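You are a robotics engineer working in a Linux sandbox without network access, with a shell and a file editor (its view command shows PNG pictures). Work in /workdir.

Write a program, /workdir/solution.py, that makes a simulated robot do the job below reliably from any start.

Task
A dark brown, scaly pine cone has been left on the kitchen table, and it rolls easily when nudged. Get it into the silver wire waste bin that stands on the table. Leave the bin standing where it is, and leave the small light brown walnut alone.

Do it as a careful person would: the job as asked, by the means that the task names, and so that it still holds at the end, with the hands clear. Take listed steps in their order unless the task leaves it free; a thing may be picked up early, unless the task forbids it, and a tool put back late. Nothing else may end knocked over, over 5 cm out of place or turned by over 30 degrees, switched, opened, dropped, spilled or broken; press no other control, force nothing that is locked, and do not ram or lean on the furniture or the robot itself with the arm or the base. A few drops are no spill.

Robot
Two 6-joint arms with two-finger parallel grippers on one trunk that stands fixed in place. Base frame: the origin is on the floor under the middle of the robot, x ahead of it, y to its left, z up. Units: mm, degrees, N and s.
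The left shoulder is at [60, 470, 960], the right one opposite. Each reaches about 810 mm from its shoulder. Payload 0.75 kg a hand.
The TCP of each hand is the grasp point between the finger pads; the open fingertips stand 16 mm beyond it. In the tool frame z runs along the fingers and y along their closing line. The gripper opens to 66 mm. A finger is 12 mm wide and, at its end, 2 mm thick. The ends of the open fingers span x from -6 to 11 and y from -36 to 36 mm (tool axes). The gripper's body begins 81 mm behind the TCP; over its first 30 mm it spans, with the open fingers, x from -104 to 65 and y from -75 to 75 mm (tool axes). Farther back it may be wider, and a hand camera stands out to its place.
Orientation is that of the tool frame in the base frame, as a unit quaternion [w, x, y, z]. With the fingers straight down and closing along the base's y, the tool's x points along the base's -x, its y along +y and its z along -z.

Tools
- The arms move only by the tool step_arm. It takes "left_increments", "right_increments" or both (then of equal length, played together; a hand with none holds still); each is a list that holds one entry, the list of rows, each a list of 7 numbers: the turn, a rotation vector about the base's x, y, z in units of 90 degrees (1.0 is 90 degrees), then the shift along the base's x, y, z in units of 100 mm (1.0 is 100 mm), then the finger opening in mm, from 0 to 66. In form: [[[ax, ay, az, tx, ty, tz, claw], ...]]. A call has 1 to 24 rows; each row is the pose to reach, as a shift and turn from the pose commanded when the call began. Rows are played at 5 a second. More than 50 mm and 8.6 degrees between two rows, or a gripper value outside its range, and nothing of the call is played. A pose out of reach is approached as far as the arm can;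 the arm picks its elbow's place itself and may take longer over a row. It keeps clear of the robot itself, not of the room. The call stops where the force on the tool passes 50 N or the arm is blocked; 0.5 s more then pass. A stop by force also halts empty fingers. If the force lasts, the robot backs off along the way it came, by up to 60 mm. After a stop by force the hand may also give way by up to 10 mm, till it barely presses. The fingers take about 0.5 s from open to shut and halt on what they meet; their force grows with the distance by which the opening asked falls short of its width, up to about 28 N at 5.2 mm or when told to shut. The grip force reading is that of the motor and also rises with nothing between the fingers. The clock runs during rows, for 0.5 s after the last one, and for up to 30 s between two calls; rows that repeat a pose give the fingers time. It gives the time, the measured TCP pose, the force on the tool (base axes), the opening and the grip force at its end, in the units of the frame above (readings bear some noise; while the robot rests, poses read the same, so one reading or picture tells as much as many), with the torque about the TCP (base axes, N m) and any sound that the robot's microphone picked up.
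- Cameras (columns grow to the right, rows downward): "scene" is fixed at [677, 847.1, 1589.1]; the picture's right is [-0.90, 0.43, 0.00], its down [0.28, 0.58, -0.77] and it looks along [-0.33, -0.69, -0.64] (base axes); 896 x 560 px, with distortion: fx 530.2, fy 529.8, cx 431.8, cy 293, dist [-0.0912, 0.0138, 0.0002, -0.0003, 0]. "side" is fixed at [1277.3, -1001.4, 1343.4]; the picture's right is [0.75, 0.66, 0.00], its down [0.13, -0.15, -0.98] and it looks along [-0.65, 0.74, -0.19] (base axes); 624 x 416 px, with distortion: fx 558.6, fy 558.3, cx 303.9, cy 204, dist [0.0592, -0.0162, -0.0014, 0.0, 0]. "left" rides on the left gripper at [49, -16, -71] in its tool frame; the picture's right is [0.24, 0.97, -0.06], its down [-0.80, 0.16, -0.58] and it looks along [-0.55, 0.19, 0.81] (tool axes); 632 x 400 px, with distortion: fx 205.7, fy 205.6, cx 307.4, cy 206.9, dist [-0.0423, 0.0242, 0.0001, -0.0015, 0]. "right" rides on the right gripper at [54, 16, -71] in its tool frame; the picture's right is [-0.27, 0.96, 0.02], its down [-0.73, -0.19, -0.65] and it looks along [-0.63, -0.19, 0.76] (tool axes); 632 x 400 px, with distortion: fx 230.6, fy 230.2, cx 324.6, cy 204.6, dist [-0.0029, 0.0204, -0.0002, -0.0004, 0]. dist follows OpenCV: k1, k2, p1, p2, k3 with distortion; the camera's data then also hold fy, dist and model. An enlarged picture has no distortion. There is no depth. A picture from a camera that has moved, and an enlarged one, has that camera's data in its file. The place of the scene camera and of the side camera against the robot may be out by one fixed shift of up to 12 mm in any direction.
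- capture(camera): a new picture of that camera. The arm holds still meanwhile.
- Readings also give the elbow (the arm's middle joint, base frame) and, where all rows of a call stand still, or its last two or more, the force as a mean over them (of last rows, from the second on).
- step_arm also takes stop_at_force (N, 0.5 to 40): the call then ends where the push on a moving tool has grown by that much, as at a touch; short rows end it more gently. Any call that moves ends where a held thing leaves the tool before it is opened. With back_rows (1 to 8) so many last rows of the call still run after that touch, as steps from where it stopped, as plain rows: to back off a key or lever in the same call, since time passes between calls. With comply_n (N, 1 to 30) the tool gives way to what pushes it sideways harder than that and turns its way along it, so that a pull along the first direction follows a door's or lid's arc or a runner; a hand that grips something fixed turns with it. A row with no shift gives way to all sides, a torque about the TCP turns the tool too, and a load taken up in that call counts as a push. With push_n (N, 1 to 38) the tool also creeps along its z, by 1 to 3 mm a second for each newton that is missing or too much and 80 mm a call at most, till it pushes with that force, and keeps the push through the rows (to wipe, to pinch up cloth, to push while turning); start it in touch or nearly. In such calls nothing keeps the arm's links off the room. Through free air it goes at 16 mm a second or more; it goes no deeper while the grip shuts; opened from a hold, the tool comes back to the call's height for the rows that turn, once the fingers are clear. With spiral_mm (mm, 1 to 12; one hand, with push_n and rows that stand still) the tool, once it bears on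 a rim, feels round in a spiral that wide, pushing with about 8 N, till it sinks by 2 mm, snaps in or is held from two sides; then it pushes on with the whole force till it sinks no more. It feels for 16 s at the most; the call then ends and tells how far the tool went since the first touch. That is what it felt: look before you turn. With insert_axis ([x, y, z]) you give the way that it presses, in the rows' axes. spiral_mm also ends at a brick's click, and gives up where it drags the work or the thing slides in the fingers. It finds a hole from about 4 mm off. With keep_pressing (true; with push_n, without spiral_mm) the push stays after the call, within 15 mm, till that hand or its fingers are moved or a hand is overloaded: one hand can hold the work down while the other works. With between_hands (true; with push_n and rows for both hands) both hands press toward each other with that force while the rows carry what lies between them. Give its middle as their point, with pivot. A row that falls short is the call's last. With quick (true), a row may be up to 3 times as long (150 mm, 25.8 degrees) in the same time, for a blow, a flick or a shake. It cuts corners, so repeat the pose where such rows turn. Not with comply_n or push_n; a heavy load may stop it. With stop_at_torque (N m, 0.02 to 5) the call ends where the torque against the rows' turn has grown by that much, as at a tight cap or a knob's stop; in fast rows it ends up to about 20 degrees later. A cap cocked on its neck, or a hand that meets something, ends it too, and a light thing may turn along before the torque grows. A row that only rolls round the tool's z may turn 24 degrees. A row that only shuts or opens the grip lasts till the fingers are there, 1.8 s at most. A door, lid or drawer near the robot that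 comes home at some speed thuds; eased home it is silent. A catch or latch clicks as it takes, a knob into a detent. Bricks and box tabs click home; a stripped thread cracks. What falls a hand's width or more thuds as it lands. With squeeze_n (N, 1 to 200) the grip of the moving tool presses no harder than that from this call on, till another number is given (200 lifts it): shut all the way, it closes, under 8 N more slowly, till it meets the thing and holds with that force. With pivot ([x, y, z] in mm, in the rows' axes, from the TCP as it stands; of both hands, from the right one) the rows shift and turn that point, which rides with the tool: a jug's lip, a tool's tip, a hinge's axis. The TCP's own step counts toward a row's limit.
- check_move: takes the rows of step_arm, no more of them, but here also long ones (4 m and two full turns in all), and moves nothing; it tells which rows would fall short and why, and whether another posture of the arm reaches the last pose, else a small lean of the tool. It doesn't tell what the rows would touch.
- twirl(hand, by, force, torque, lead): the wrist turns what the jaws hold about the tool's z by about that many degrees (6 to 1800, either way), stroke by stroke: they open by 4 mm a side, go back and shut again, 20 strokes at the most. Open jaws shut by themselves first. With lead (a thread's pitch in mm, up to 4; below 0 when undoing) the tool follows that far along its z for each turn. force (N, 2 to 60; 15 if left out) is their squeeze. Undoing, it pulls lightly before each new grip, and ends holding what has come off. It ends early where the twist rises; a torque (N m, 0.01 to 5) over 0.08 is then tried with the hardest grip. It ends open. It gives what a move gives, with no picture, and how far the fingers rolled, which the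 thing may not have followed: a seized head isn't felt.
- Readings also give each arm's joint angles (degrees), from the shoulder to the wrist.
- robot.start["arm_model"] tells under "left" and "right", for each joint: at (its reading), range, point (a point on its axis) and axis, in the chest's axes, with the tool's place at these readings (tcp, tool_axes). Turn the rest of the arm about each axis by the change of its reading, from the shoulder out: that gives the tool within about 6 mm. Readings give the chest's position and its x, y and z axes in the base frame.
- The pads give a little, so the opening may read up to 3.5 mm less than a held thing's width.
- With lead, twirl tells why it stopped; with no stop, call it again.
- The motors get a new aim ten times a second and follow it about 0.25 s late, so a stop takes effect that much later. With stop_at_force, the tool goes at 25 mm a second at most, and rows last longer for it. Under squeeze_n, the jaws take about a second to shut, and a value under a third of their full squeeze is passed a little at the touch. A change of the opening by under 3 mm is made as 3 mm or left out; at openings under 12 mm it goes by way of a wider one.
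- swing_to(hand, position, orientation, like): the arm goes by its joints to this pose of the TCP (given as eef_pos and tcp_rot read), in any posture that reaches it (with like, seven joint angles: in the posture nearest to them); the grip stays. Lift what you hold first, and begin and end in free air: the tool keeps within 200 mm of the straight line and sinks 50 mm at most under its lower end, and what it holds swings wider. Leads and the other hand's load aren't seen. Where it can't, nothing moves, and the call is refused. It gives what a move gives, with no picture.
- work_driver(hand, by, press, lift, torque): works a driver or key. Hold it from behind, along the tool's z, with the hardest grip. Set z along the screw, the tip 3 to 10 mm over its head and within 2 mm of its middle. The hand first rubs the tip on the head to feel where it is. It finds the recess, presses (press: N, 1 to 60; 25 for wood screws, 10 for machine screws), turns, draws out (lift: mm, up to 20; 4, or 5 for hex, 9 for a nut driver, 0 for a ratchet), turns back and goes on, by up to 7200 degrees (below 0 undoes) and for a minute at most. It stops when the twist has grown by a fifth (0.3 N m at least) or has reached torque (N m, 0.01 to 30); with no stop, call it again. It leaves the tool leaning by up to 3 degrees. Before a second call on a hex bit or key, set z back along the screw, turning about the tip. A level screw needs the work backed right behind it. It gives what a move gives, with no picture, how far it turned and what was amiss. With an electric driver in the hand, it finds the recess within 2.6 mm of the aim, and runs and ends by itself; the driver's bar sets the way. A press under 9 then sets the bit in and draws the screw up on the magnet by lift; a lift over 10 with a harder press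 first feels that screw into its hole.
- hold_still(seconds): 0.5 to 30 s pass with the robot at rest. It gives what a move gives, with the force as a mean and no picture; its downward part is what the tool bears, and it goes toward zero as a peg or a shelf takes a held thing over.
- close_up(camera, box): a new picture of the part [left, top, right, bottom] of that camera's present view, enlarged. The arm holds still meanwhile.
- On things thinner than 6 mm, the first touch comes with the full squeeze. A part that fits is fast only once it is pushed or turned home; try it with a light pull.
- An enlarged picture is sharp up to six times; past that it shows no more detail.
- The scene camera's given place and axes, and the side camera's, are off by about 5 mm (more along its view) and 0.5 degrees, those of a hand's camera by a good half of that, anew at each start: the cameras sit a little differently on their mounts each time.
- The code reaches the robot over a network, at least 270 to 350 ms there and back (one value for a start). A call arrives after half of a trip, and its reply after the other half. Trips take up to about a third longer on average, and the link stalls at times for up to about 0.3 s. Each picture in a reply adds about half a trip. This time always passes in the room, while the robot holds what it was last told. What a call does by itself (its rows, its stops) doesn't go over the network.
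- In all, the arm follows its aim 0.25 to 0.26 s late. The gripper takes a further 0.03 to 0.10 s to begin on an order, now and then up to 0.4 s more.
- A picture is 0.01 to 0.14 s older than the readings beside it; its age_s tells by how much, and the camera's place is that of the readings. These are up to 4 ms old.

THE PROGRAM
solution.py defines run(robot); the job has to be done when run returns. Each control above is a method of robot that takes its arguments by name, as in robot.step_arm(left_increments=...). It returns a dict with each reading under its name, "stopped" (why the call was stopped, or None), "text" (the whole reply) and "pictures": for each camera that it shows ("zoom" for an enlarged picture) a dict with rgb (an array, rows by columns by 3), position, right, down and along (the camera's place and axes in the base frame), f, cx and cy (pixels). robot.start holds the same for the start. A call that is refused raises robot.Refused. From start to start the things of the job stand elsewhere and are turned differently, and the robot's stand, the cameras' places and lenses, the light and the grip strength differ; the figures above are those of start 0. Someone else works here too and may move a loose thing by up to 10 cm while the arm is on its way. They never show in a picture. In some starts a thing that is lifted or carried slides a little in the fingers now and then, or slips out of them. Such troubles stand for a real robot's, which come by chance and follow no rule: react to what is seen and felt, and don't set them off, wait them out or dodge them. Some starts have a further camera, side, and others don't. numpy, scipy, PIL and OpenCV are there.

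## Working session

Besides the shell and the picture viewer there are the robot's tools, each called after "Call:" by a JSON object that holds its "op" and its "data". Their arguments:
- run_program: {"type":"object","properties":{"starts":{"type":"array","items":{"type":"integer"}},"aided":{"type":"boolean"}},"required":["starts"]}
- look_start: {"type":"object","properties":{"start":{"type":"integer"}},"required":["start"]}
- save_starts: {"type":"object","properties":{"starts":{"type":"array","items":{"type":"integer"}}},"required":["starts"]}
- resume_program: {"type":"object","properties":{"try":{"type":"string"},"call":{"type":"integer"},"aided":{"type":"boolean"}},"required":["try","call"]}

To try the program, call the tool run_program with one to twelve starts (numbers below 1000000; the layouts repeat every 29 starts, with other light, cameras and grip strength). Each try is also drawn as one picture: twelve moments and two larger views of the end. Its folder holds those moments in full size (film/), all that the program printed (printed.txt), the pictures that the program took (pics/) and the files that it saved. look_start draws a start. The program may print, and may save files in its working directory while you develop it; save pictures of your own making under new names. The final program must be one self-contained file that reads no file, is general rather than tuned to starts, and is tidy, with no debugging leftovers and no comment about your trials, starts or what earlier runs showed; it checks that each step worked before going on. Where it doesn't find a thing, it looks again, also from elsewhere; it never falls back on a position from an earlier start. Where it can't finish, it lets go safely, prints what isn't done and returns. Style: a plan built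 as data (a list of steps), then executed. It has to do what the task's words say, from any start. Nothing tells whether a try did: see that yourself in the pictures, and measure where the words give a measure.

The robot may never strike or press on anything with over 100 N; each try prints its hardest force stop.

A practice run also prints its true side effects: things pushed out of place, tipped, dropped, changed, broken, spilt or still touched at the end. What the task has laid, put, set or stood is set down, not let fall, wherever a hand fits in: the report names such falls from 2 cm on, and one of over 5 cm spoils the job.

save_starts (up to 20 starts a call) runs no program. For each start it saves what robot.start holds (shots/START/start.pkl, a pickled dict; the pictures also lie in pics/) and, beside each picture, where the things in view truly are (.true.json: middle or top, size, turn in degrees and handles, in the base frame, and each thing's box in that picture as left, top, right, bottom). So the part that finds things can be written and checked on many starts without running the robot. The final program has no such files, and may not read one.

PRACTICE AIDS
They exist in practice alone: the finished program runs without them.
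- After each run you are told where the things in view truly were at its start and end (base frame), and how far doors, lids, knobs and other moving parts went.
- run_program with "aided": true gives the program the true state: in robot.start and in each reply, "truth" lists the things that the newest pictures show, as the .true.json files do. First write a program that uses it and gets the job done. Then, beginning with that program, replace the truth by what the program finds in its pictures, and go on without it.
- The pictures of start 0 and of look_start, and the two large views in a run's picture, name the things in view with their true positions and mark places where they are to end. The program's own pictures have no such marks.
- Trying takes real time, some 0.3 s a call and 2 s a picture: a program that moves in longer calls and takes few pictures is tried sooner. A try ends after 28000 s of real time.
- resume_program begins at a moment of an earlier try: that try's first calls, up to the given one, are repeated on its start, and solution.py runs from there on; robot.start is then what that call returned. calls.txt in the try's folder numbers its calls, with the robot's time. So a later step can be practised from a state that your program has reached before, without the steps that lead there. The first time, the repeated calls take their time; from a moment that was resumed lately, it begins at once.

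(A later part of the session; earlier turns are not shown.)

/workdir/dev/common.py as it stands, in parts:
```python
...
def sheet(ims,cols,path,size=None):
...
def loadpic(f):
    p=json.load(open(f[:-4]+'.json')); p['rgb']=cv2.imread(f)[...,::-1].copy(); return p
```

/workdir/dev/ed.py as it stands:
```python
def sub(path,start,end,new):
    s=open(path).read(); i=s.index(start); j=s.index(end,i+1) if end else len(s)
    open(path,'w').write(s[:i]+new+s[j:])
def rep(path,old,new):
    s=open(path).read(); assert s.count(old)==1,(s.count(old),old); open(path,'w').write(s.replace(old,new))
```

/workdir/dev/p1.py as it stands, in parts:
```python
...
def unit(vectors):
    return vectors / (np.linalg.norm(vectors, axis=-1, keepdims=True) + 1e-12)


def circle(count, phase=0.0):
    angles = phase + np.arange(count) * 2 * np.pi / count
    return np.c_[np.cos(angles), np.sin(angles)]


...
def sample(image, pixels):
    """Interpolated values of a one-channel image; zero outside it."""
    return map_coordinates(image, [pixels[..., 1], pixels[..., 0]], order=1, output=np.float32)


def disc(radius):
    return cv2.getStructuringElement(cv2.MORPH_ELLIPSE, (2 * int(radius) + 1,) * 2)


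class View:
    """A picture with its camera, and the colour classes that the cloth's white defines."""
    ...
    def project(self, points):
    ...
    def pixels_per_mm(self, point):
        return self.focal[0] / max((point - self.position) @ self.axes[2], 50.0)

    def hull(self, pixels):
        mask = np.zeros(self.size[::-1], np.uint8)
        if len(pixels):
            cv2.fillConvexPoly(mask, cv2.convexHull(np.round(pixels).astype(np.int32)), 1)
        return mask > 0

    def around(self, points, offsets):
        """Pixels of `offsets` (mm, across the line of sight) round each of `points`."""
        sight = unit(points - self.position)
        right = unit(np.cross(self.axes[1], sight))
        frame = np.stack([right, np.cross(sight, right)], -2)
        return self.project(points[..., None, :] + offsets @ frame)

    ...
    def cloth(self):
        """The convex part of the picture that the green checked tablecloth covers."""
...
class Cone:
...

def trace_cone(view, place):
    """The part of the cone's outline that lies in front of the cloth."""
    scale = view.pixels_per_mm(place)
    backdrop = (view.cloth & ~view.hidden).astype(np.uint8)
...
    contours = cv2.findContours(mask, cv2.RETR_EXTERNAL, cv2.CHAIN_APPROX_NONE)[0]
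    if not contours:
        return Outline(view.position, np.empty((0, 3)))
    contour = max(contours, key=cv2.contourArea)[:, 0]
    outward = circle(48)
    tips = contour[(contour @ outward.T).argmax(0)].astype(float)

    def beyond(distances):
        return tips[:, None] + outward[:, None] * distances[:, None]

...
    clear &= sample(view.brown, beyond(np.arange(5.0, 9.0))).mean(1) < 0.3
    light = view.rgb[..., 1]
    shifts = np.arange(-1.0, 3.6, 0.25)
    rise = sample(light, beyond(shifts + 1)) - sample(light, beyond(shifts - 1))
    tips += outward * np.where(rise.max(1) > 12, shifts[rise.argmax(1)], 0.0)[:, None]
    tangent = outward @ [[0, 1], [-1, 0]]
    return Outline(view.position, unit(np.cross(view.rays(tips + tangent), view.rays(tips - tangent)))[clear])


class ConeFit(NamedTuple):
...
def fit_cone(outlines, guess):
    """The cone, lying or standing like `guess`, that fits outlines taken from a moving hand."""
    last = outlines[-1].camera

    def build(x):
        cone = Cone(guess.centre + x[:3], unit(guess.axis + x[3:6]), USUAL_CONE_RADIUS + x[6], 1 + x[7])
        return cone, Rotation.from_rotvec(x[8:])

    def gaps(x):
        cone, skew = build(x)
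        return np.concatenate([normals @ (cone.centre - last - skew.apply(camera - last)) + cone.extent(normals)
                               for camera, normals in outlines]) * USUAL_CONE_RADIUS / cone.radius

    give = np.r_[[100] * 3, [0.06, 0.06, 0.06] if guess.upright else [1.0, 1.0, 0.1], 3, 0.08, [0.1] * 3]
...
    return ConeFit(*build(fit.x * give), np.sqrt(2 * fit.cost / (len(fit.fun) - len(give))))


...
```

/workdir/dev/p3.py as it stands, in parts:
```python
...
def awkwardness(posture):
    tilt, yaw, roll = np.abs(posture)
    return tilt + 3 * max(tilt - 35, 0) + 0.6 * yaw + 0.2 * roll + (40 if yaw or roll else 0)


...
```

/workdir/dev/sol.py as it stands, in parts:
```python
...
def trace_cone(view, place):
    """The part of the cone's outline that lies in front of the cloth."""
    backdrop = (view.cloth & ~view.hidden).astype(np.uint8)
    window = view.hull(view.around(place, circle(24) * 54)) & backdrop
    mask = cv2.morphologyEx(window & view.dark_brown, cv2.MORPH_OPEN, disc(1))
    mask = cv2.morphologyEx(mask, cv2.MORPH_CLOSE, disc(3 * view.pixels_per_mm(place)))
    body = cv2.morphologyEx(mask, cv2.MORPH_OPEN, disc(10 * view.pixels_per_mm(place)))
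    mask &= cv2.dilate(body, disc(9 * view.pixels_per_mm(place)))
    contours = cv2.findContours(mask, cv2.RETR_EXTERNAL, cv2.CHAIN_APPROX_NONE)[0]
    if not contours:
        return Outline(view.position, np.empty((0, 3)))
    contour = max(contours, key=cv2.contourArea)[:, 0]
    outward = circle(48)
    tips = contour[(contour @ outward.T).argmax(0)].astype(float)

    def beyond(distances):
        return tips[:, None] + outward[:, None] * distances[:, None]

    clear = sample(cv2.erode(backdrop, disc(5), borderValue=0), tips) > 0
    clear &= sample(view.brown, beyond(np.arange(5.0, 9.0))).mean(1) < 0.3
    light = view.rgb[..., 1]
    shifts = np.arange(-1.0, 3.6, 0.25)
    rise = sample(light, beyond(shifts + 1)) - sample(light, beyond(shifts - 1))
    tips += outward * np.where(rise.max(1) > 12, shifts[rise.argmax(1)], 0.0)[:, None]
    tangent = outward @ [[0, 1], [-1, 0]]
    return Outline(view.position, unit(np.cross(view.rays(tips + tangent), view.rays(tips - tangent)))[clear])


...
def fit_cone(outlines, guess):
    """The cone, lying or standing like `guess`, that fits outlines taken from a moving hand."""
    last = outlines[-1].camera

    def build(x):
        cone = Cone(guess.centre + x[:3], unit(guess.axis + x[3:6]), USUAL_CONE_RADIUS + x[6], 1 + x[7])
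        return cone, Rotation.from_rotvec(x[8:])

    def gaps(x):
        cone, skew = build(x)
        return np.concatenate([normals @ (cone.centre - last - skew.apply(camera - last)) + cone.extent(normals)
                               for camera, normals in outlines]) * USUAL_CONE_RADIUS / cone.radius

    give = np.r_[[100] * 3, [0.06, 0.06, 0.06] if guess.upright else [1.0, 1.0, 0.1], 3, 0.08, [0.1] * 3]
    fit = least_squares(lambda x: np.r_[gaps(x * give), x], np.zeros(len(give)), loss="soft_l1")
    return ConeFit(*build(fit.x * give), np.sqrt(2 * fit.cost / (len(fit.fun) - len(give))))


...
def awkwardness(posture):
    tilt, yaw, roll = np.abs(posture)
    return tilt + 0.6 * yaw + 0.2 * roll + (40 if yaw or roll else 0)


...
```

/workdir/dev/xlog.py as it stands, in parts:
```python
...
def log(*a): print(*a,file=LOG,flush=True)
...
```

View /workdir/dev/v.png

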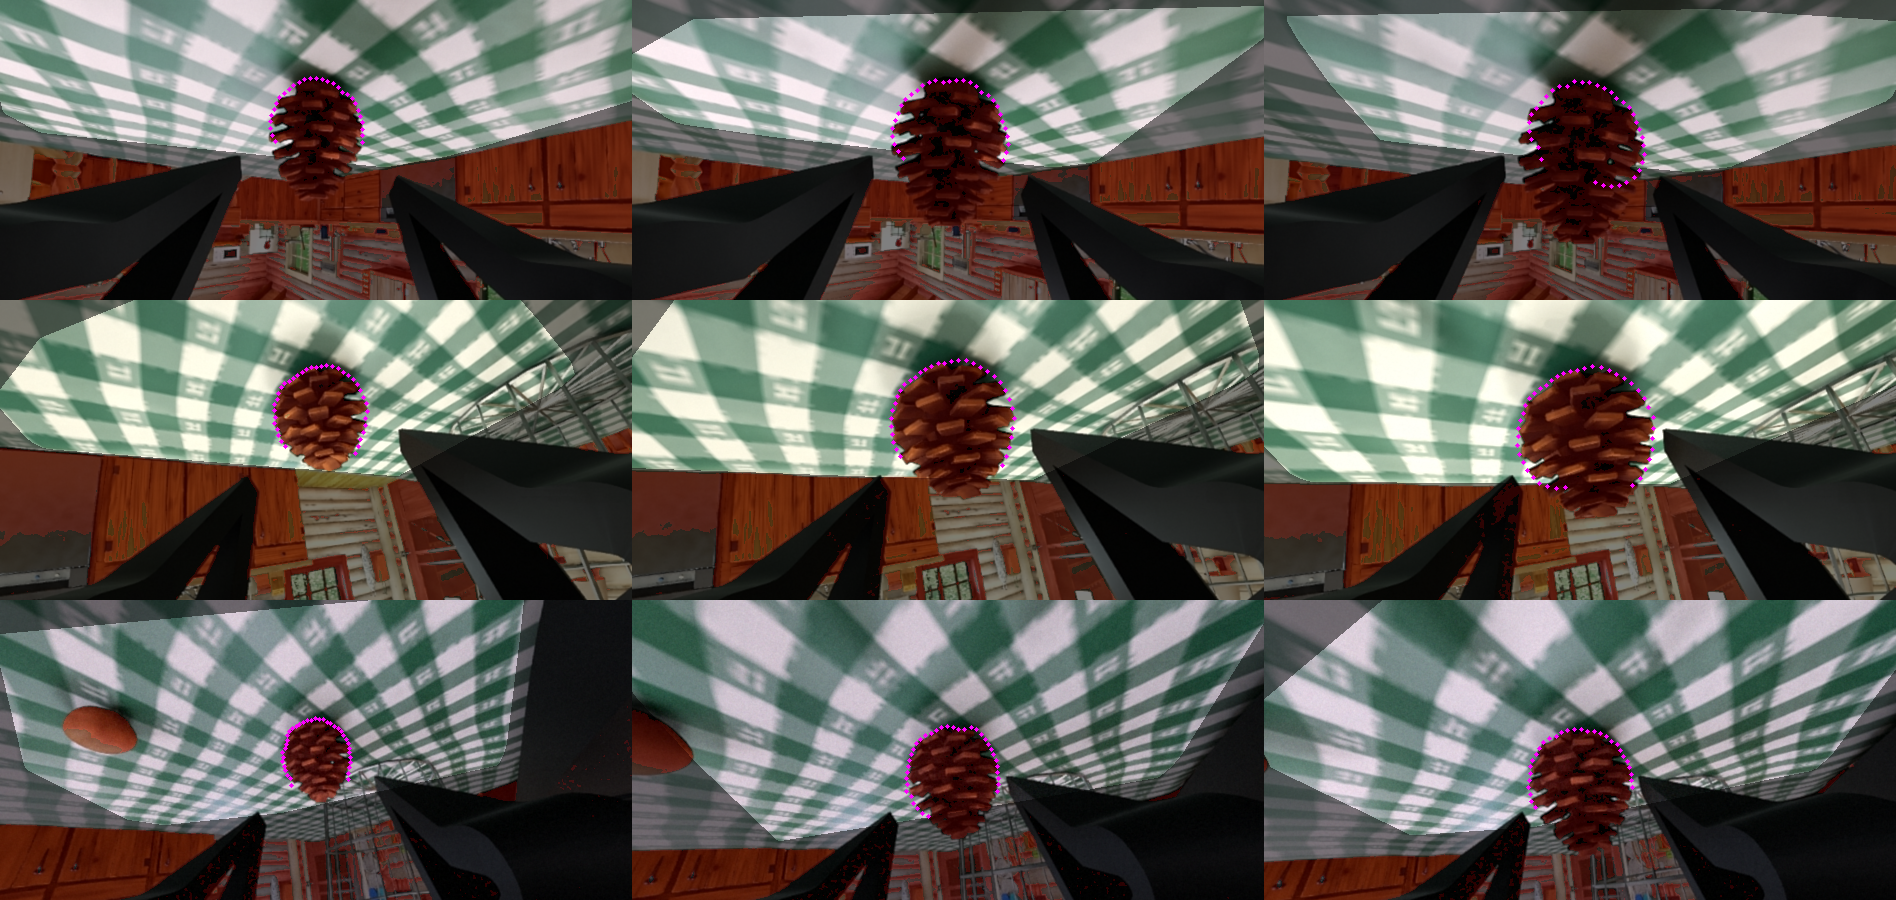

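```bash
cd /workdir/dev && cat > e1.py <<'EOF'
from ed import *
sub('p1.py','def trace_cone','    contours = cv2.findContours','''def trace_cone(view, place):
    """The part of the cone's outline that lies in front of the cloth."""
    scale = view.pixels_per_mm(place)
    backdrop = (view.cloth & ~view.hidden).astype(np.uint8)
    mask = view.hull(view.around(place, circle(24) * 54)) & backdrop & view.dark_brown
    mask = cv2.morphologyEx(cv2.morphologyEx(mask, cv2.MORPH_OPEN, disc(1)), cv2.MORPH_CLOSE, disc(3 * scale))
    mask &= cv2.dilate(cv2.morphologyEx(mask, cv2.MORPH_OPEN, disc(6 * scale)), disc(16 * scale))
''')
rep('p1.py','''    clear = sample(cv2.erode(backdrop, disc(5), borderValue=0), tips) > 0
''','''    halo = view.around(place, circle(96) * 44)
    clear = sample(view.cloth, halo[(halo @ outward.T).argmax(0)]) > 0
    clear &= sample(cv2.erode(backdrop, disc(5), borderValue=0), tips) > 0
''')
rep('p1.py','''np.r_[gaps(x * give), x], np.zeros(len(give)), loss="soft_l1")''','''np.r_[np.arcsinh(gaps(x * give)), x], np.zeros(len(give)))''')
rep('p3.py','''    return tilt + 0.6 * yaw''','''    return tilt + 3 * max(tilt - 35, 0) + 0.6 * yaw''')
EOF
python e1.py && cat > t_tr.py <<'EOF'
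import sys,re
from common import *
from p1 import *
ims=[]
for run,h,ks,pl in (('013_start85','left',(1,2,3,4),(537.4,-55.8,780.5)),('013_start59','right',(0,1,2,3),None),('008_start4','right',(0,1,2,3),(339,-65,783)),('008_start8','right',(0,1,2,3),None),('013_start71','left',(-4,-3,-2,-1),None)):
    fs=sorted(glob.glob(f'/workdir/runs/{run}/pics/*_{h}.png'))[1:]
    if pl is None: pl=[float(x) for x in re.search(r'fit n.*?\[(.*?)\]',open(f'/workdir/runs/{run}/log.txt').read()).group(1).split()]
    O=[];pl=np.array(pl,float)
    for k in ks:
        pic=loadpic(fs[k]);v=View(pic);o=trace_cone(v,pl);O=O[:1]+[o];c,sk,m=fit_cone(O,Cone(pl))
        print(run,len(o.normals),'m%.2f sl %.2f R %.1f'%(m,c.slimness,c.radius),c.centre.round(1),sk.as_rotvec(degrees=True).round(1))
        im=pic['rgb'].copy();im[~v.cloth]//=2;im[v.dark_brown,0]+=40
        for n in o.normals:
            r=unit(pl-v.position);r=r-n*(r@n);u=v.project(v.position+100*r);cv2.circle(im,tuple(int(round(x)) for x in u),2,(255,0,255),-1)
        ims.append(im[:250,130:500])
sheet(ims,4,'v.png')
EOF
python t_tr.py
```

```text
013_start85 31 m0.54 sl 1.09 R 32.0 [536.5 -56.4 779.2] [0. 0. 0.]
013_start85 28 m0.51 sl 1.07 R 30.1 [529.4 -48.3 786.6] [ 0.7  1.2 -0.4]
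013_start85 27 m0.52 sl 1.08 R 30.3 [530.3 -49.3 786.8] [ 0.8  1.1 -0.3]
013_start85 27 m0.49 sl 1.07 R 30.4 [530.5 -50.  786.5] [ 0.9  0.9 -0.1]
013_start59 48 m0.71 sl 0.91 R 32.1 [568.9 -41.  791. ] [0. 0. 0.]
013_start59 37 m0.63 sl 0.90 R 33.7 [577.2 -35.7 785.4] [-1.5  2.6 -0.5]
013_start59 35 m0.61 sl 0.90 R 33.9 [577.6 -34.2 785.1] [-1.5  1.4 -0.5]
013_start59 35 m0.63 sl 0.89 R 33.9 [578.  -34.2 785.7] [-1.4  1.5 -0.4]
008_start4 48 m0.59 sl 1.04 R 32.0 [338.7 -61.  784.9] [0. 0. 0.]
008_start4 37 m0.63 sl 1.04 R 32.0 [339.6 -63.4 783.5] [3.6 0.8 1.5]
008_start4 34 m0.62 sl 1.04 R 31.9 [339.  -65.9 783.6] [2.5 0.  1.2]
008_start4 30 m0.53 sl 1.04 R 31.7 [338.3 -66.8 783.8] [ 2.4 -0.1  1. ]
008_start8 48 m0.44 sl 0.97 R 32.0 [433.6  87.9 776.6] [0. 0. 0.]
008_start8 48 m0.44 sl 0.97 R 31.1 [428.4  85.  780.1] [-0.  -1.9 -1. ]
008_start8 48 m0.40 sl 0.97 R 31.2 [427.8  85.5 779.6] [-0.  -1.7 -1. ]
008_start8 48 m0.42 sl 0.97 R 31.3 [427.4  86.  779.4] [-0.1 -1.8 -1. ]
013_start71 48 m0.49 sl 1.03 R 32.1 [256.8 -38.8 792.9] [0. 0. 0.]
013_start71 48 m0.53 sl 1.00 R 33.2 [256.9 -39.9 786.1] [-0.1  1.2 -0.1]
013_start71 48 m0.41 sl 0.99 R 33.8 [255.5 -40.5 781.9] [-0.1  0.2 -0. ]
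013_start71 48 m0.69 sl 0.88 R 32.8 [257.  -37.9 790. ] [-0.8  0.4 -0.1]
```

View /workdir/dev/v.png

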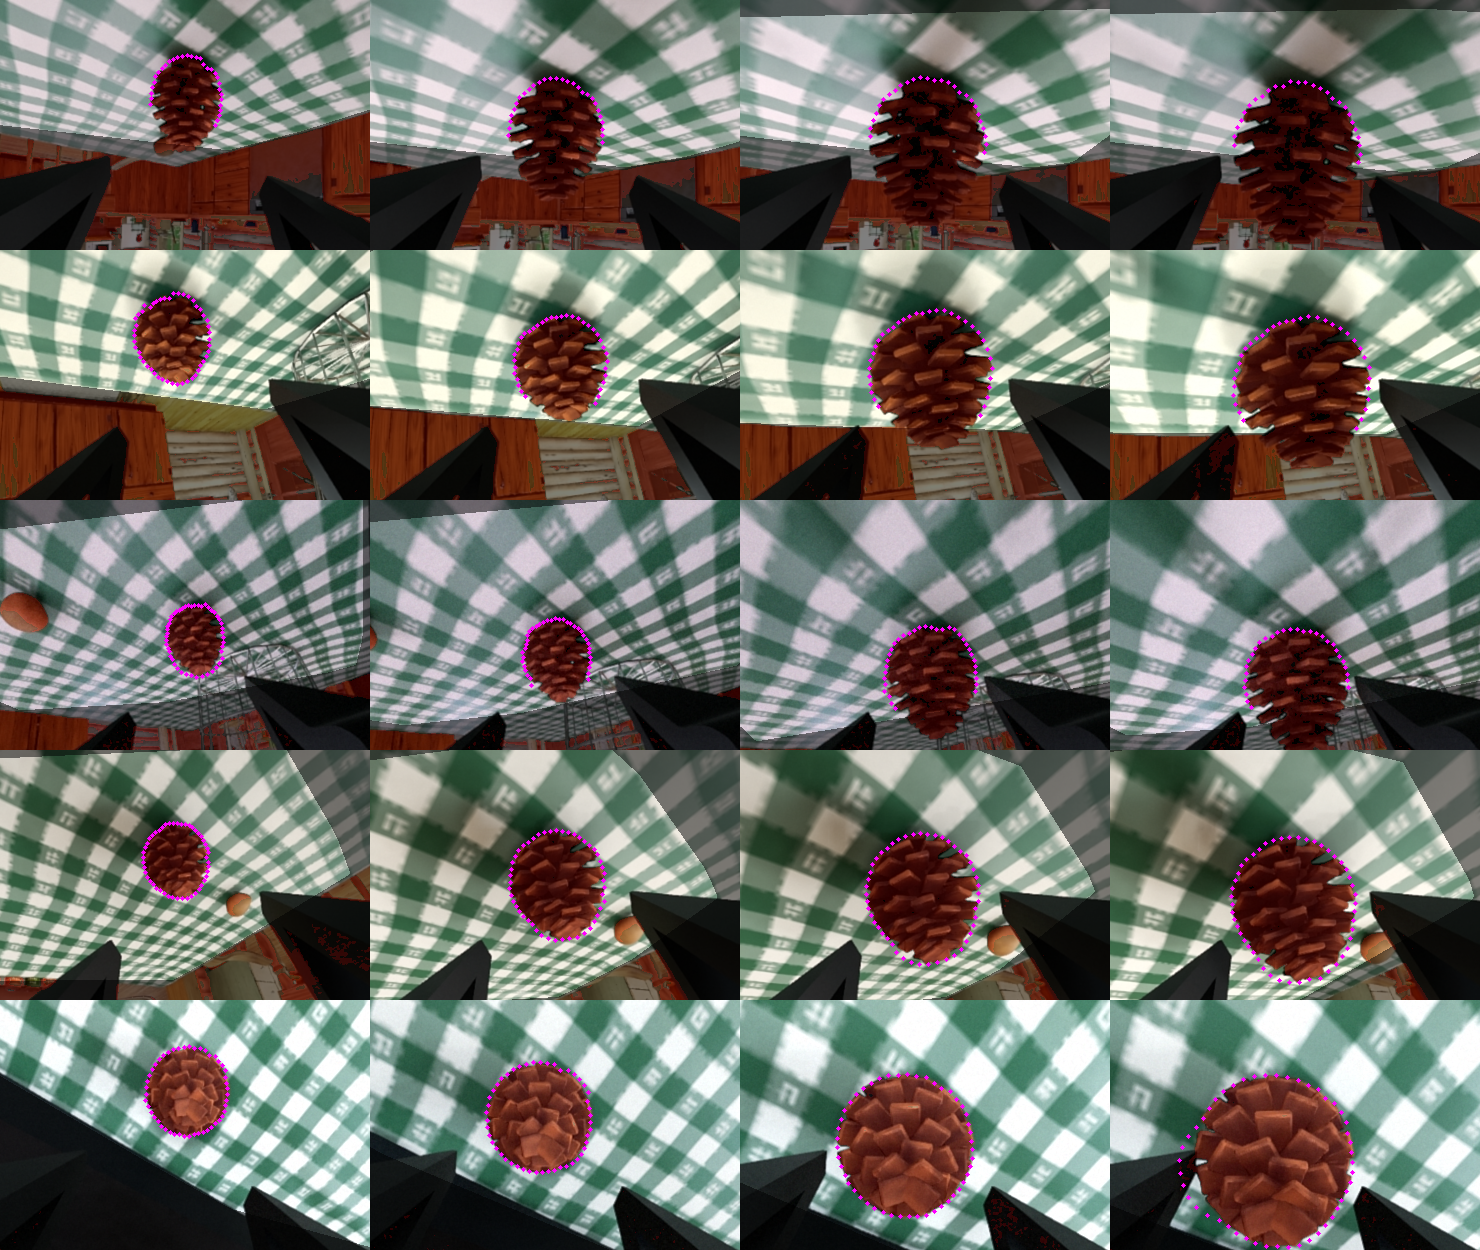

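```bash
cd /workdir/dev && cat build.sh && wc -l p1.py p2.py p3.py && cat p1.py
```

```text
#!/bin/bash
cd /workdir/dev
(cat p1.py; echo; echo; cat p2.py p3.py) > sol.py
cp sol.py ../solution.py
for x in "$@"; do cat $x >> ../solution.py; done
python -c "import ast;ast.parse(open('/workdir/solution.py').read())"
  421 p1.py
  198 p2.py
  428 p3.py
 1047 total
"""Get the pine cone into the wire waste bin, leaving the bin and the walnut where they are.

Units are millimetres and degrees; places are in the robot's base frame unless told otherwise.
"""
from dataclasses import dataclass, field, replace
from functools import cached_property
from itertools import product
from typing import Callable, NamedTuple

import cv2
import numpy as np
from scipy.ndimage import map_coordinates
from scipy.optimize import least_squares, minimize
from scipy.spatial.transform import Rotation

UP = np.array([0.0, 0.0, 1.0])
USUAL_TABLE_HEIGHT = 750.0      # only where the search begins: the real height is measured
WORK_AREA = ((150.0, 1000.0), (-1200.0, 1200.0))


def unit(vectors):
    return vectors / (np.linalg.norm(vectors, axis=-1, keepdims=True) + 1e-12)


def circle(count, phase=0.0):
    angles = phase + np.arange(count) * 2 * np.pi / count
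    return np.c_[np.cos(angles), np.sin(angles)]


def grid(*axes):
    return np.stack(np.meshgrid(*axes, indexing="ij"), -1).reshape(-1, len(axes)).astype(float)


def places(height, step, near=None, within=0.0):
    """Points on a level plane: over the whole work area, or round one place."""
    spans = WORK_AREA if near is None else [(v - within, v + within) for v in near[:2]]
    return grid(*[np.arange(low, high + 1, step) for low, high in spans], [height])


def climb(score, start, steps):
    """The parameters near `start` at which `score` is highest, and that score."""
    simplex = np.vstack([np.zeros(len(start)), np.eye(len(start))])
    best = minimize(lambda x: -score(start + x * steps), simplex[0], method="Nelder-Mead",
                    options=dict(initial_simplex=simplex, xatol=0.03, fatol=1e-3))
    return start + best.x * steps, -best.fun


# ------------------------------------------------------------------------------------ pictures

def sample(image, pixels):
    """Interpolated values of a one-channel image; zero outside it."""
    return map_coordinates(image, [pixels[..., 1], pixels[..., 0]], order=1, output=np.float32)


def disc(radius):
    return cv2.getStructuringElement(cv2.MORPH_ELLIPSE, (2 * int(radius) + 1,) * 2)


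class View:
    """A picture with its camera, and the colour classes that the cloth's white defines."""

    def __init__(self, picture):
        self.rgb = np.asarray(picture["rgb"], np.float32)
        self.size = np.array(self.rgb.shape[1::-1])
        self.position = np.array(picture["position"], float)
        self.axes = Rotation.from_matrix([picture[k] for k in ("right", "down", "along")]).as_matrix()
        self.focal = np.array([picture["f"], picture.get("fy", picture["f"])], float)
        self.middle = np.array([picture["cx"], picture["cy"]], float)
        self.dist = np.array(picture.get("dist", np.zeros(5)), float)
        self.hidden = np.zeros(self.size[::-1], bool)

    def project(self, points):
        seen = (np.asarray(points) - self.position) @ self.axes.T
        depth = np.maximum(seen[..., 2], 1.0)
        x, y = seen[..., 0] / depth, seen[..., 1] / depth
        k1, k2, p1, p2, k3 = self.dist
        r2 = np.minimum(x * x + y * y, np.sum((0.6 * self.size / self.focal) ** 2))
        radial = 1 + r2 * (k1 + r2 * (k2 + r2 * k3)) + np.clip(2 * (p1 * y + p2 * x), -0.1, 0.1)
        return np.stack([x * radial + p2 * r2, y * radial + p1 * r2], -1) * self.focal + self.middle

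    def rays(self, pixels):
        bent = (np.reshape(pixels, (-1, 1, 2)) - self.middle) / self.focal
        flat = cv2.undistortPoints(bent, np.eye(3), self.dist)[:, 0]
        return unit(np.c_[flat, np.ones(len(flat))] @ self.axes)

    def normals(self, points, directions):
        """Unit vectors in the picture, across the lines through `points` along `directions`."""
        along = unit(self.project(points + 0.1 * unit(directions)) - self.project(points))
        return np.stack([along[..., 1], -along[..., 0]], -1)

    def shows(self, pixels, margin=0):
        return np.all((pixels >= margin) & (pixels <= self.size - 1 - margin), -1)

    def pixels_per_mm(self, point):
        return self.focal[0] / max((point - self.position) @ self.axes[2], 50.0)

    def hull(self, pixels):
        mask = np.zeros(self.size[::-1], np.uint8)
        if len(pixels):
            cv2.fillConvexPoly(mask, cv2.convexHull(np.round(pixels).astype(np.int32)), 1)
        return mask > 0

    def around(self, points, offsets):
        """Pixels of `offsets` (mm, across the line of sight) round each of `points`."""
        sight = unit(points - self.position)
        right = unit(np.cross(self.axes[1], sight))
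        frame = np.stack([right, np.cross(sight, right)], -2)
        return self.project(points[..., None, :] + offsets @ frame)

    @cached_property
    def cloth(self):
        """The convex part of the picture that the green checked tablecloth covers."""
        red, green, blue = np.moveaxis(cv2.GaussianBlur(self.rgb, (0, 0), 0.8), -1, 0)
        greens = (green > 1.2 * red + 6) & (green > 0.9 * blue) & (blue > 0.85 * red)
        corners = self.project(places(USUAL_TABLE_HEIGHT, 20))
        greens &= self.hull(corners[self.shows(corners, -self.size[0])])
        square = 25 * self.focal[0] * max(-self.axes[2, 2], 0.4) / max(self.position[2] - USUAL_TABLE_HEIGHT, 120)
        density = cv2.blur(greens.astype(np.float32), (2 * int(square) + 1,) * 2)
        labels = cv2.connectedComponents((density > 0.08).astype(np.uint8))[1]
        sizes = np.bincount(labels[greens], minlength=labels.max() + 1)
        kept = greens & (labels > 0) & (sizes >= 0.1 * sizes.max())[labels]
        return self.hull(np.argwhere(kept)[:, ::-1])

    @cached_property
    def colours(self):
        """The picture as a share of the colour of the cloth's white squares."""
        smooth = cv2.GaussianBlur(self.rgb, (0, 0), 0.8)
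        cloth = smooth[self.cloth] if self.cloth.any() else np.full((1, 3), 210, np.float32)
        light = cloth.min(1)
        return smooth / np.maximum(np.median(cloth[light >= np.percentile(light, 90)], 0), 30)

    @cached_property
    def redness(self):
        red, green = self.colours[..., 0], self.colours[..., 1]
        return (red - green) / (red + green + 0.03)

    @cached_property
    def green(self):
        return (self.redness < -0.04) & (self.colours[..., 1] - self.colours[..., 0] > 0.035)

    @cached_property
    def brown(self):
        return (self.redness > 0.07) & ~self.hidden

    @cached_property
    def dark_brown(self):
        return self.brown & (self.colours[..., 0] < 0.62)


# ----------------------------------------------------------------------------- cone and walnut

USUAL_CONE_RADIUS = 32.0
# The cone's outline as (distance from its axis, height over its widest ring), in radii.
CONE_PROFILE = np.array([(0.36, -0.96), (0.70, -0.68), (0.87, -0.45), (0.97, -0.2), (1.0, 0.0),
                         (0.97, 0.24), (0.92, 0.42), (0.82, 0.66), (0.68, 0.9), (0.3, 1.35)])
DISC = np.vstack([circle(4) * 0.3, circle(9) * 0.65, circle(14) * 0.95])


@dataclass
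class Cone:
    centre: np.ndarray                  # the middle of its widest ring
    axis: np.ndarray = field(default_factory=UP.copy)
    radius: float = USUAL_CONE_RADIUS
    slimness: float = 1.0

    @property
    def upright(self):
        return self.axis[2] > 0.7

    @property
    def ring_height(self):
        return self.extent(-UP)

    def extent(self, directions):
        """How far the cone stands out from its centre along each unit direction."""
        along = np.asarray(directions) @ self.axis
        parts = np.stack([np.sqrt(np.maximum(1 - along ** 2, 0)), along * self.slimness], -1)
        return self.radius * (parts @ CONE_PROFILE.T).max(-1)


def spot_blob(view, points, colour, inner, outer):
    """The one of `points` that best looks like a disc of `colour` on the cloth, and how well."""
    likely = view.cloth & cv2.dilate(colour.astype(np.uint8), np.ones((7, 7)))
    points = points[sample(likely, view.project(points)) > 0]
    if not len(points):
        return None, 0.0
    ring = view.around(points, np.vstack([circle(20) * outer, circle(20, 0.15) * (outer + 8)]))
    filled = sample(colour, view.around(points, DISC * inner)).mean(1)
    on_cloth = np.minimum(sample(view.green, ring).mean(1) / 0.4, 1)
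    scores = on_cloth * (filled - 0.8 * sample(colour, ring).mean(1))
    best = points[scores.argmax()]
    equals = (scores >= scores.max() - 0.04) & (np.linalg.norm(points - best, axis=1) < outer)
    return points[equals].mean(0), scores.max()


def spot_cone(view, table, near=None, within=0.0, least=0.6):
    """Roughly where a picture shows the cone on the table, or None."""
    points = places(table + USUAL_CONE_RADIUS, 6, near, within)
    place, score = spot_blob(view, points, view.dark_brown, 25, 48)
    return place if score >= least else None


def spot_walnut(view, table, cone):
    """Where a picture shows the walnut, or None."""
    points = places(table + 16, 5, cone, 450)
    beside_cone = np.linalg.norm(np.cross(points - view.position, unit(cone - view.position)), axis=1) > 45
    place, score = spot_blob(view, points[beside_cone], view.brown, 13, 27)
    return place if score >= 0.6 else None


class Outline(NamedTuple):
    camera: np.ndarray
    normals: np.ndarray                 # of planes through the camera that touch the cone


def trace_cone(view, place):
    """The part of the cone's outline that lies in front of the cloth."""
    scale = view.pixels_per_mm(place)
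    backdrop = (view.cloth & ~view.hidden).astype(np.uint8)
    mask = view.hull(view.around(place, circle(24) * 54)) & backdrop & view.dark_brown
    mask = cv2.morphologyEx(cv2.morphologyEx(mask, cv2.MORPH_OPEN, disc(1)), cv2.MORPH_CLOSE, disc(3 * scale))
    mask &= cv2.dilate(cv2.morphologyEx(mask, cv2.MORPH_OPEN, disc(6 * scale)), disc(16 * scale))
    contours = cv2.findContours(mask, cv2.RETR_EXTERNAL, cv2.CHAIN_APPROX_NONE)[0]
    if not contours:
        return Outline(view.position, np.empty((0, 3)))
    contour = max(contours, key=cv2.contourArea)[:, 0]
    outward = circle(48)
    tips = contour[(contour @ outward.T).argmax(0)].astype(float)

    def beyond(distances):
        return tips[:, None] + outward[:, None] * distances[:, None]

    halo = view.around(place, circle(96) * 44)
    clear = sample(view.cloth, halo[(halo @ outward.T).argmax(0)]) > 0
    clear &= sample(cv2.erode(backdrop, disc(5), borderValue=0), tips) > 0
    clear &= sample(view.brown, beyond(np.arange(5.0, 9.0))).mean(1) < 0.3
    light = view.rgb[..., 1]
    shifts = np.arange(-1.0, 3.6, 0.25)
    rise = sample(light, beyond(shifts + 1)) - sample(light, beyond(shifts - 1))
    tips += outward * np.where(rise.max(1) > 12, shifts[rise.argmax(1)], 0.0)[:, None]
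    tangent = outward @ [[0, 1], [-1, 0]]
    return Outline(view.position, unit(np.cross(view.rays(tips + tangent), view.rays(tips - tangent)))[clear])


class ConeFit(NamedTuple):
    cone: Cone                          # as it appears from the last outline's camera
    skew: Rotation                      # turns a move as the arm reads it into the move that its camera sees
    misfit: float

    def goal(self, pose, tool_point):
        """Where a point of the tool, last seen from `pose`, has to be read so as to lie at the cone's centre."""
        start = pose.to_base(tool_point)
        return start + self.skew.inv().apply(self.cone.centre - start)


def fit_cone(outlines, guess):
    """The cone, lying or standing like `guess`, that fits outlines taken from a moving hand."""
    last = outlines[-1].camera

    def build(x):
        cone = Cone(guess.centre + x[:3], unit(guess.axis + x[3:6]), USUAL_CONE_RADIUS + x[6], 1 + x[7])
        return cone, Rotation.from_rotvec(x[8:])

    def gaps(x):
        cone, skew = build(x)
        return np.concatenate([normals @ (cone.centre - last - skew.apply(camera - last)) + cone.extent(normals)
                               for camera, normals in outlines]) * USUAL_CONE_RADIUS / cone.radius

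    give = np.r_[[100] * 3, [0.06, 0.06, 0.06] if guess.upright else [1.0, 1.0, 0.1], 3, 0.08, [0.1] * 3]
    fit = least_squares(lambda x: np.r_[np.arcsinh(gaps(x * give)), x], np.zeros(len(give)))
    return ConeFit(*build(fit.x * give), np.sqrt(2 * fit.cost / (len(fit.fun) - len(give))))


def recognise_cone(outline, place):
    """The cone that fits one outline best: standing, unless lying some way fits clearly better."""
    standing = fit_cone([outline], Cone(place))
    lying = min((fit_cone([outline], Cone(place, unit(np.r_[way, -0.3]))) for way in circle(6)), key=lambda f: f.misfit)
    return lying if lying.misfit < 0.7 * standing.misfit else standing


# ------------------------------------------------------------------------------------- fingers

# Edges round the tip of an open finger as its hand's camera sees them (tool frame, y mirrored).
FINGER_EDGES = np.array([[(-11.0, 35.7, -14.0), (-0.6, 33.0, 16.0)],
                         [(-0.6, 33.0, 16.0), (9.1, 33.0, 16.0)],
                         [(9.1, 34.7, 16.0), (15.3, 47.3, -14.0)]])


def finger_mask(view, tcp, rotation):
    """The part of a hand camera's picture that the open fingers cover."""
    (left_root, left_tip), _, (right_tip, right_root) = FINGER_EDGES
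    corners = np.array([left_tip, right_tip, 2.4 * left_root - 1.4 * left_tip, 2.4 * right_root - 1.4 * right_tip])
    left, right = [view.hull(view.project(tcp + rotation.apply(corners * [1, side, 1]))) for side in (-1, 1)]
    return cv2.dilate((left | right).astype(np.uint8), disc(6)) > 0


def camera_error(view, tcp, rotation):
    """How far a hand's camera sits from its stated place (tool frame), judged by the open fingers."""
    shares = np.linspace(0.08, 0.92, 10)[:, None]
    edges = [edge * [1, side, 1] for side in (-1, 1) for edge in FINGER_EDGES[:, ::side]]
    points = tcp + rotation.apply(np.vstack([a + shares * (b - a) for a, b in edges]))
    across = view.normals(points, rotation.apply(np.repeat([b - a for a, b in edges], len(shares), 0)))
    light = np.sqrt(cv2.GaussianBlur(view.rgb.max(2), (0, 0), 0.5))

    def contrast(shift, gap):
        pixels = view.project(points - rotation.apply(shift)[..., None, :])
        return (sample(light, pixels + gap * across) - sample(light, pixels - gap * across)).mean(-1)

    shifts = grid(*[np.arange(-9, 10)] * 3)
    shift, score = climb(lambda s: contrast(s, 1.0), shifts[contrast(shifts, 2.5).argmax()], 0.7)
    return shift if score > 1.0 else None


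# ----------------------------------------------------------------------------------------- bin

# The bin's wire rings as (radius, height), in rim radii, and the counts of its sides and uprights.
BIN_RINGS = np.array([(0.795, 0.02), (0.868, 0.775), (0.942, 1.56), (1.0, 2.125)])
BIN_SIDES, BIN_UPRIGHTS = 16, 22
BIN_SUPPORT = 0.09                      # the least mean line strength along the wires of a real bin


@dataclass
class Bin:
    foot: np.ndarray                    # the middle of its floor, on the table
    radius: float                       # of its rim

    @property
    def top(self):
        return self.foot[2] + BIN_RINGS[-1, 1] * self.radius

    def radius_at(self, height):
        return self.radius * np.interp((height - self.foot[2]) / self.radius, BIN_RINGS[:, 1], BIN_RINGS[:, 0])

    def holds(self, points):
        off_axis = np.linalg.norm(points[..., :2] - self.foot[:2], axis=-1)
        return (off_axis < self.radius_at(points[..., 2])) & (points[..., 2] < self.top)

    def wall_distance(self, points):
        off_axis = np.linalg.norm(points[..., :2] - self.foot[:2], axis=-1)
        over = np.maximum(points[..., 2] - self.top, 0)
        return np.hypot(off_axis - 0.99 * self.radius_at(points[..., 2]), over) - 3.5


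def bin_wires(turn=None):
    """Points and directions along the wires of a bin of radius 1; only its rings if the turn is unknown."""
    def corners(ring, count):
        return np.c_[ring[0] * circle(count, turn or 0.0), np.full(count, ring[1])]

    def along(starts, ends, count):
        shares = (np.arange(count)[:, None, None] + 0.5) / count
        return (starts + shares * (ends - starts)).reshape(-1, 3), np.tile(ends - starts, (count, 1))

    if turn is None:
        rings = [corners(ring * [0.99, 1], 36) for ring in BIN_RINGS]
        wires = [along(ring, np.roll(ring, 1, 0), 1) for ring in rings]
    else:
        rings = [corners(ring, BIN_SIDES) for ring in BIN_RINGS]
        wires = [along(ring, np.roll(ring, 1, 0), 5) for ring in rings]
        wires.append(along(corners(BIN_RINGS[0], BIN_UPRIGHTS), corners(BIN_RINGS[-1], BIN_UPRIGHTS), 10))
    return [np.vstack(part) for part in zip(*wires)]


class WireMap:
    """How much each pixel looks like a thin line, for each direction of the line."""
    DIRECTIONS = 12

    def __init__(self, view, scale, slack):
        self.view = view
        image = cv2.GaussianBlur(np.log(view.rgb + 25), (0, 0), max(0.5, 0.8 * scale))
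        half = max(1.8, 4 * scale)
        maps = []
        for normal in circle(2 * self.DIRECTIONS)[:self.DIRECTIONS]:
            tangent = half * np.array([-normal[1], normal[0]])
            line = sum(self.shifted(image, k * tangent) for k in (-1, -0.5, 0, 0.5, 1)) / 5
            sides = (line - self.shifted(line, half * normal)) * (line - self.shifted(line, -half * normal))
            maps.append(np.tanh(np.sqrt(np.maximum(sides.mean(2), 0)) / 0.12))
        maps = np.array(maps)
        self.maps = np.array([cv2.GaussianBlur(m, (0, 0), max(0.5, slack * scale)) for m in maps - maps.mean(0)])

    @staticmethod
    def shifted(image, by):
        return cv2.warpAffine(image, np.c_[np.eye(2), by], image.shape[1::-1], borderMode=cv2.BORDER_REPLICATE)

    def support(self, bins, wires):
        """Mean line strength along the wires of bins given as rows (x, y, z, radius)."""
        points = bins[..., None, :3] + bins[..., None, 3:4] * wires[0]
        pixels, normals = self.view.project(points), self.view.normals(points, wires[1])
        angle = np.arctan2(normals[..., 1], normals[..., 0])
        layer = np.round(angle / np.pi * self.DIRECTIONS) % self.DIRECTIONS
        shown = self.view.shows(pixels)
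        pixels[..., 1] += layer * self.view.size[1]
        values = sample(self.maps.reshape(-1, self.view.size[0]), pixels) * shown
        return values.sum(-1) / np.maximum(shown.sum(-1), 0.75 * shown.shape[-1])


def spot_bin(view, table, near=None, within=0.0):
    """The wire bin that a picture supports best, and how strongly."""
    feet = places(table, 8, near, within)
    feet = feet[view.shows(view.project(feet + 130 * UP))]
    if near is None:
        floor = np.c_[DISC * 130, np.zeros(len(DISC))]
        feet = feet[sample(view.green, view.project(feet[:, None] + floor)).mean(1) > 0.12]
    if not len(feet):
        return None, 0.0
    scale = view.pixels_per_mm(np.median(feet, 0) + 130 * UP)
    coarse, fine, rings = WireMap(view, scale, 3.0), WireMap(view, scale, 0.8), bin_wires()
    bins = np.vstack([np.c_[feet, np.full(len(feet), radius)] for radius in np.arange(108, 146, 4)])
    scores = np.concatenate([coarse.support(part, rings) for part in np.array_split(bins, len(bins) // 2000 + 1)])

    def score(x, turned):
        return fine.support(np.r_[x[:2], table, x[2]], bin_wires(x[3]) if turned else rings)

    fits = []
    for rough in bins[np.argsort(-scores)[:8]]:
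        x, _ = climb(lambda x: score(x, False), rough[[0, 1, 3]], np.array([3, 3, 1.5]))
        turn = max(np.arange(0, np.pi, 0.02), key=lambda t: score(np.r_[x, t], True))
        fits.append(climb(lambda x: score(x, True), np.r_[x, turn], np.array([1, 1, 0.5, 0.01])))
    x, best = max(fits, key=lambda fit: fit[1])
    return Bin(np.r_[x[:2], table], x[2]), best
```

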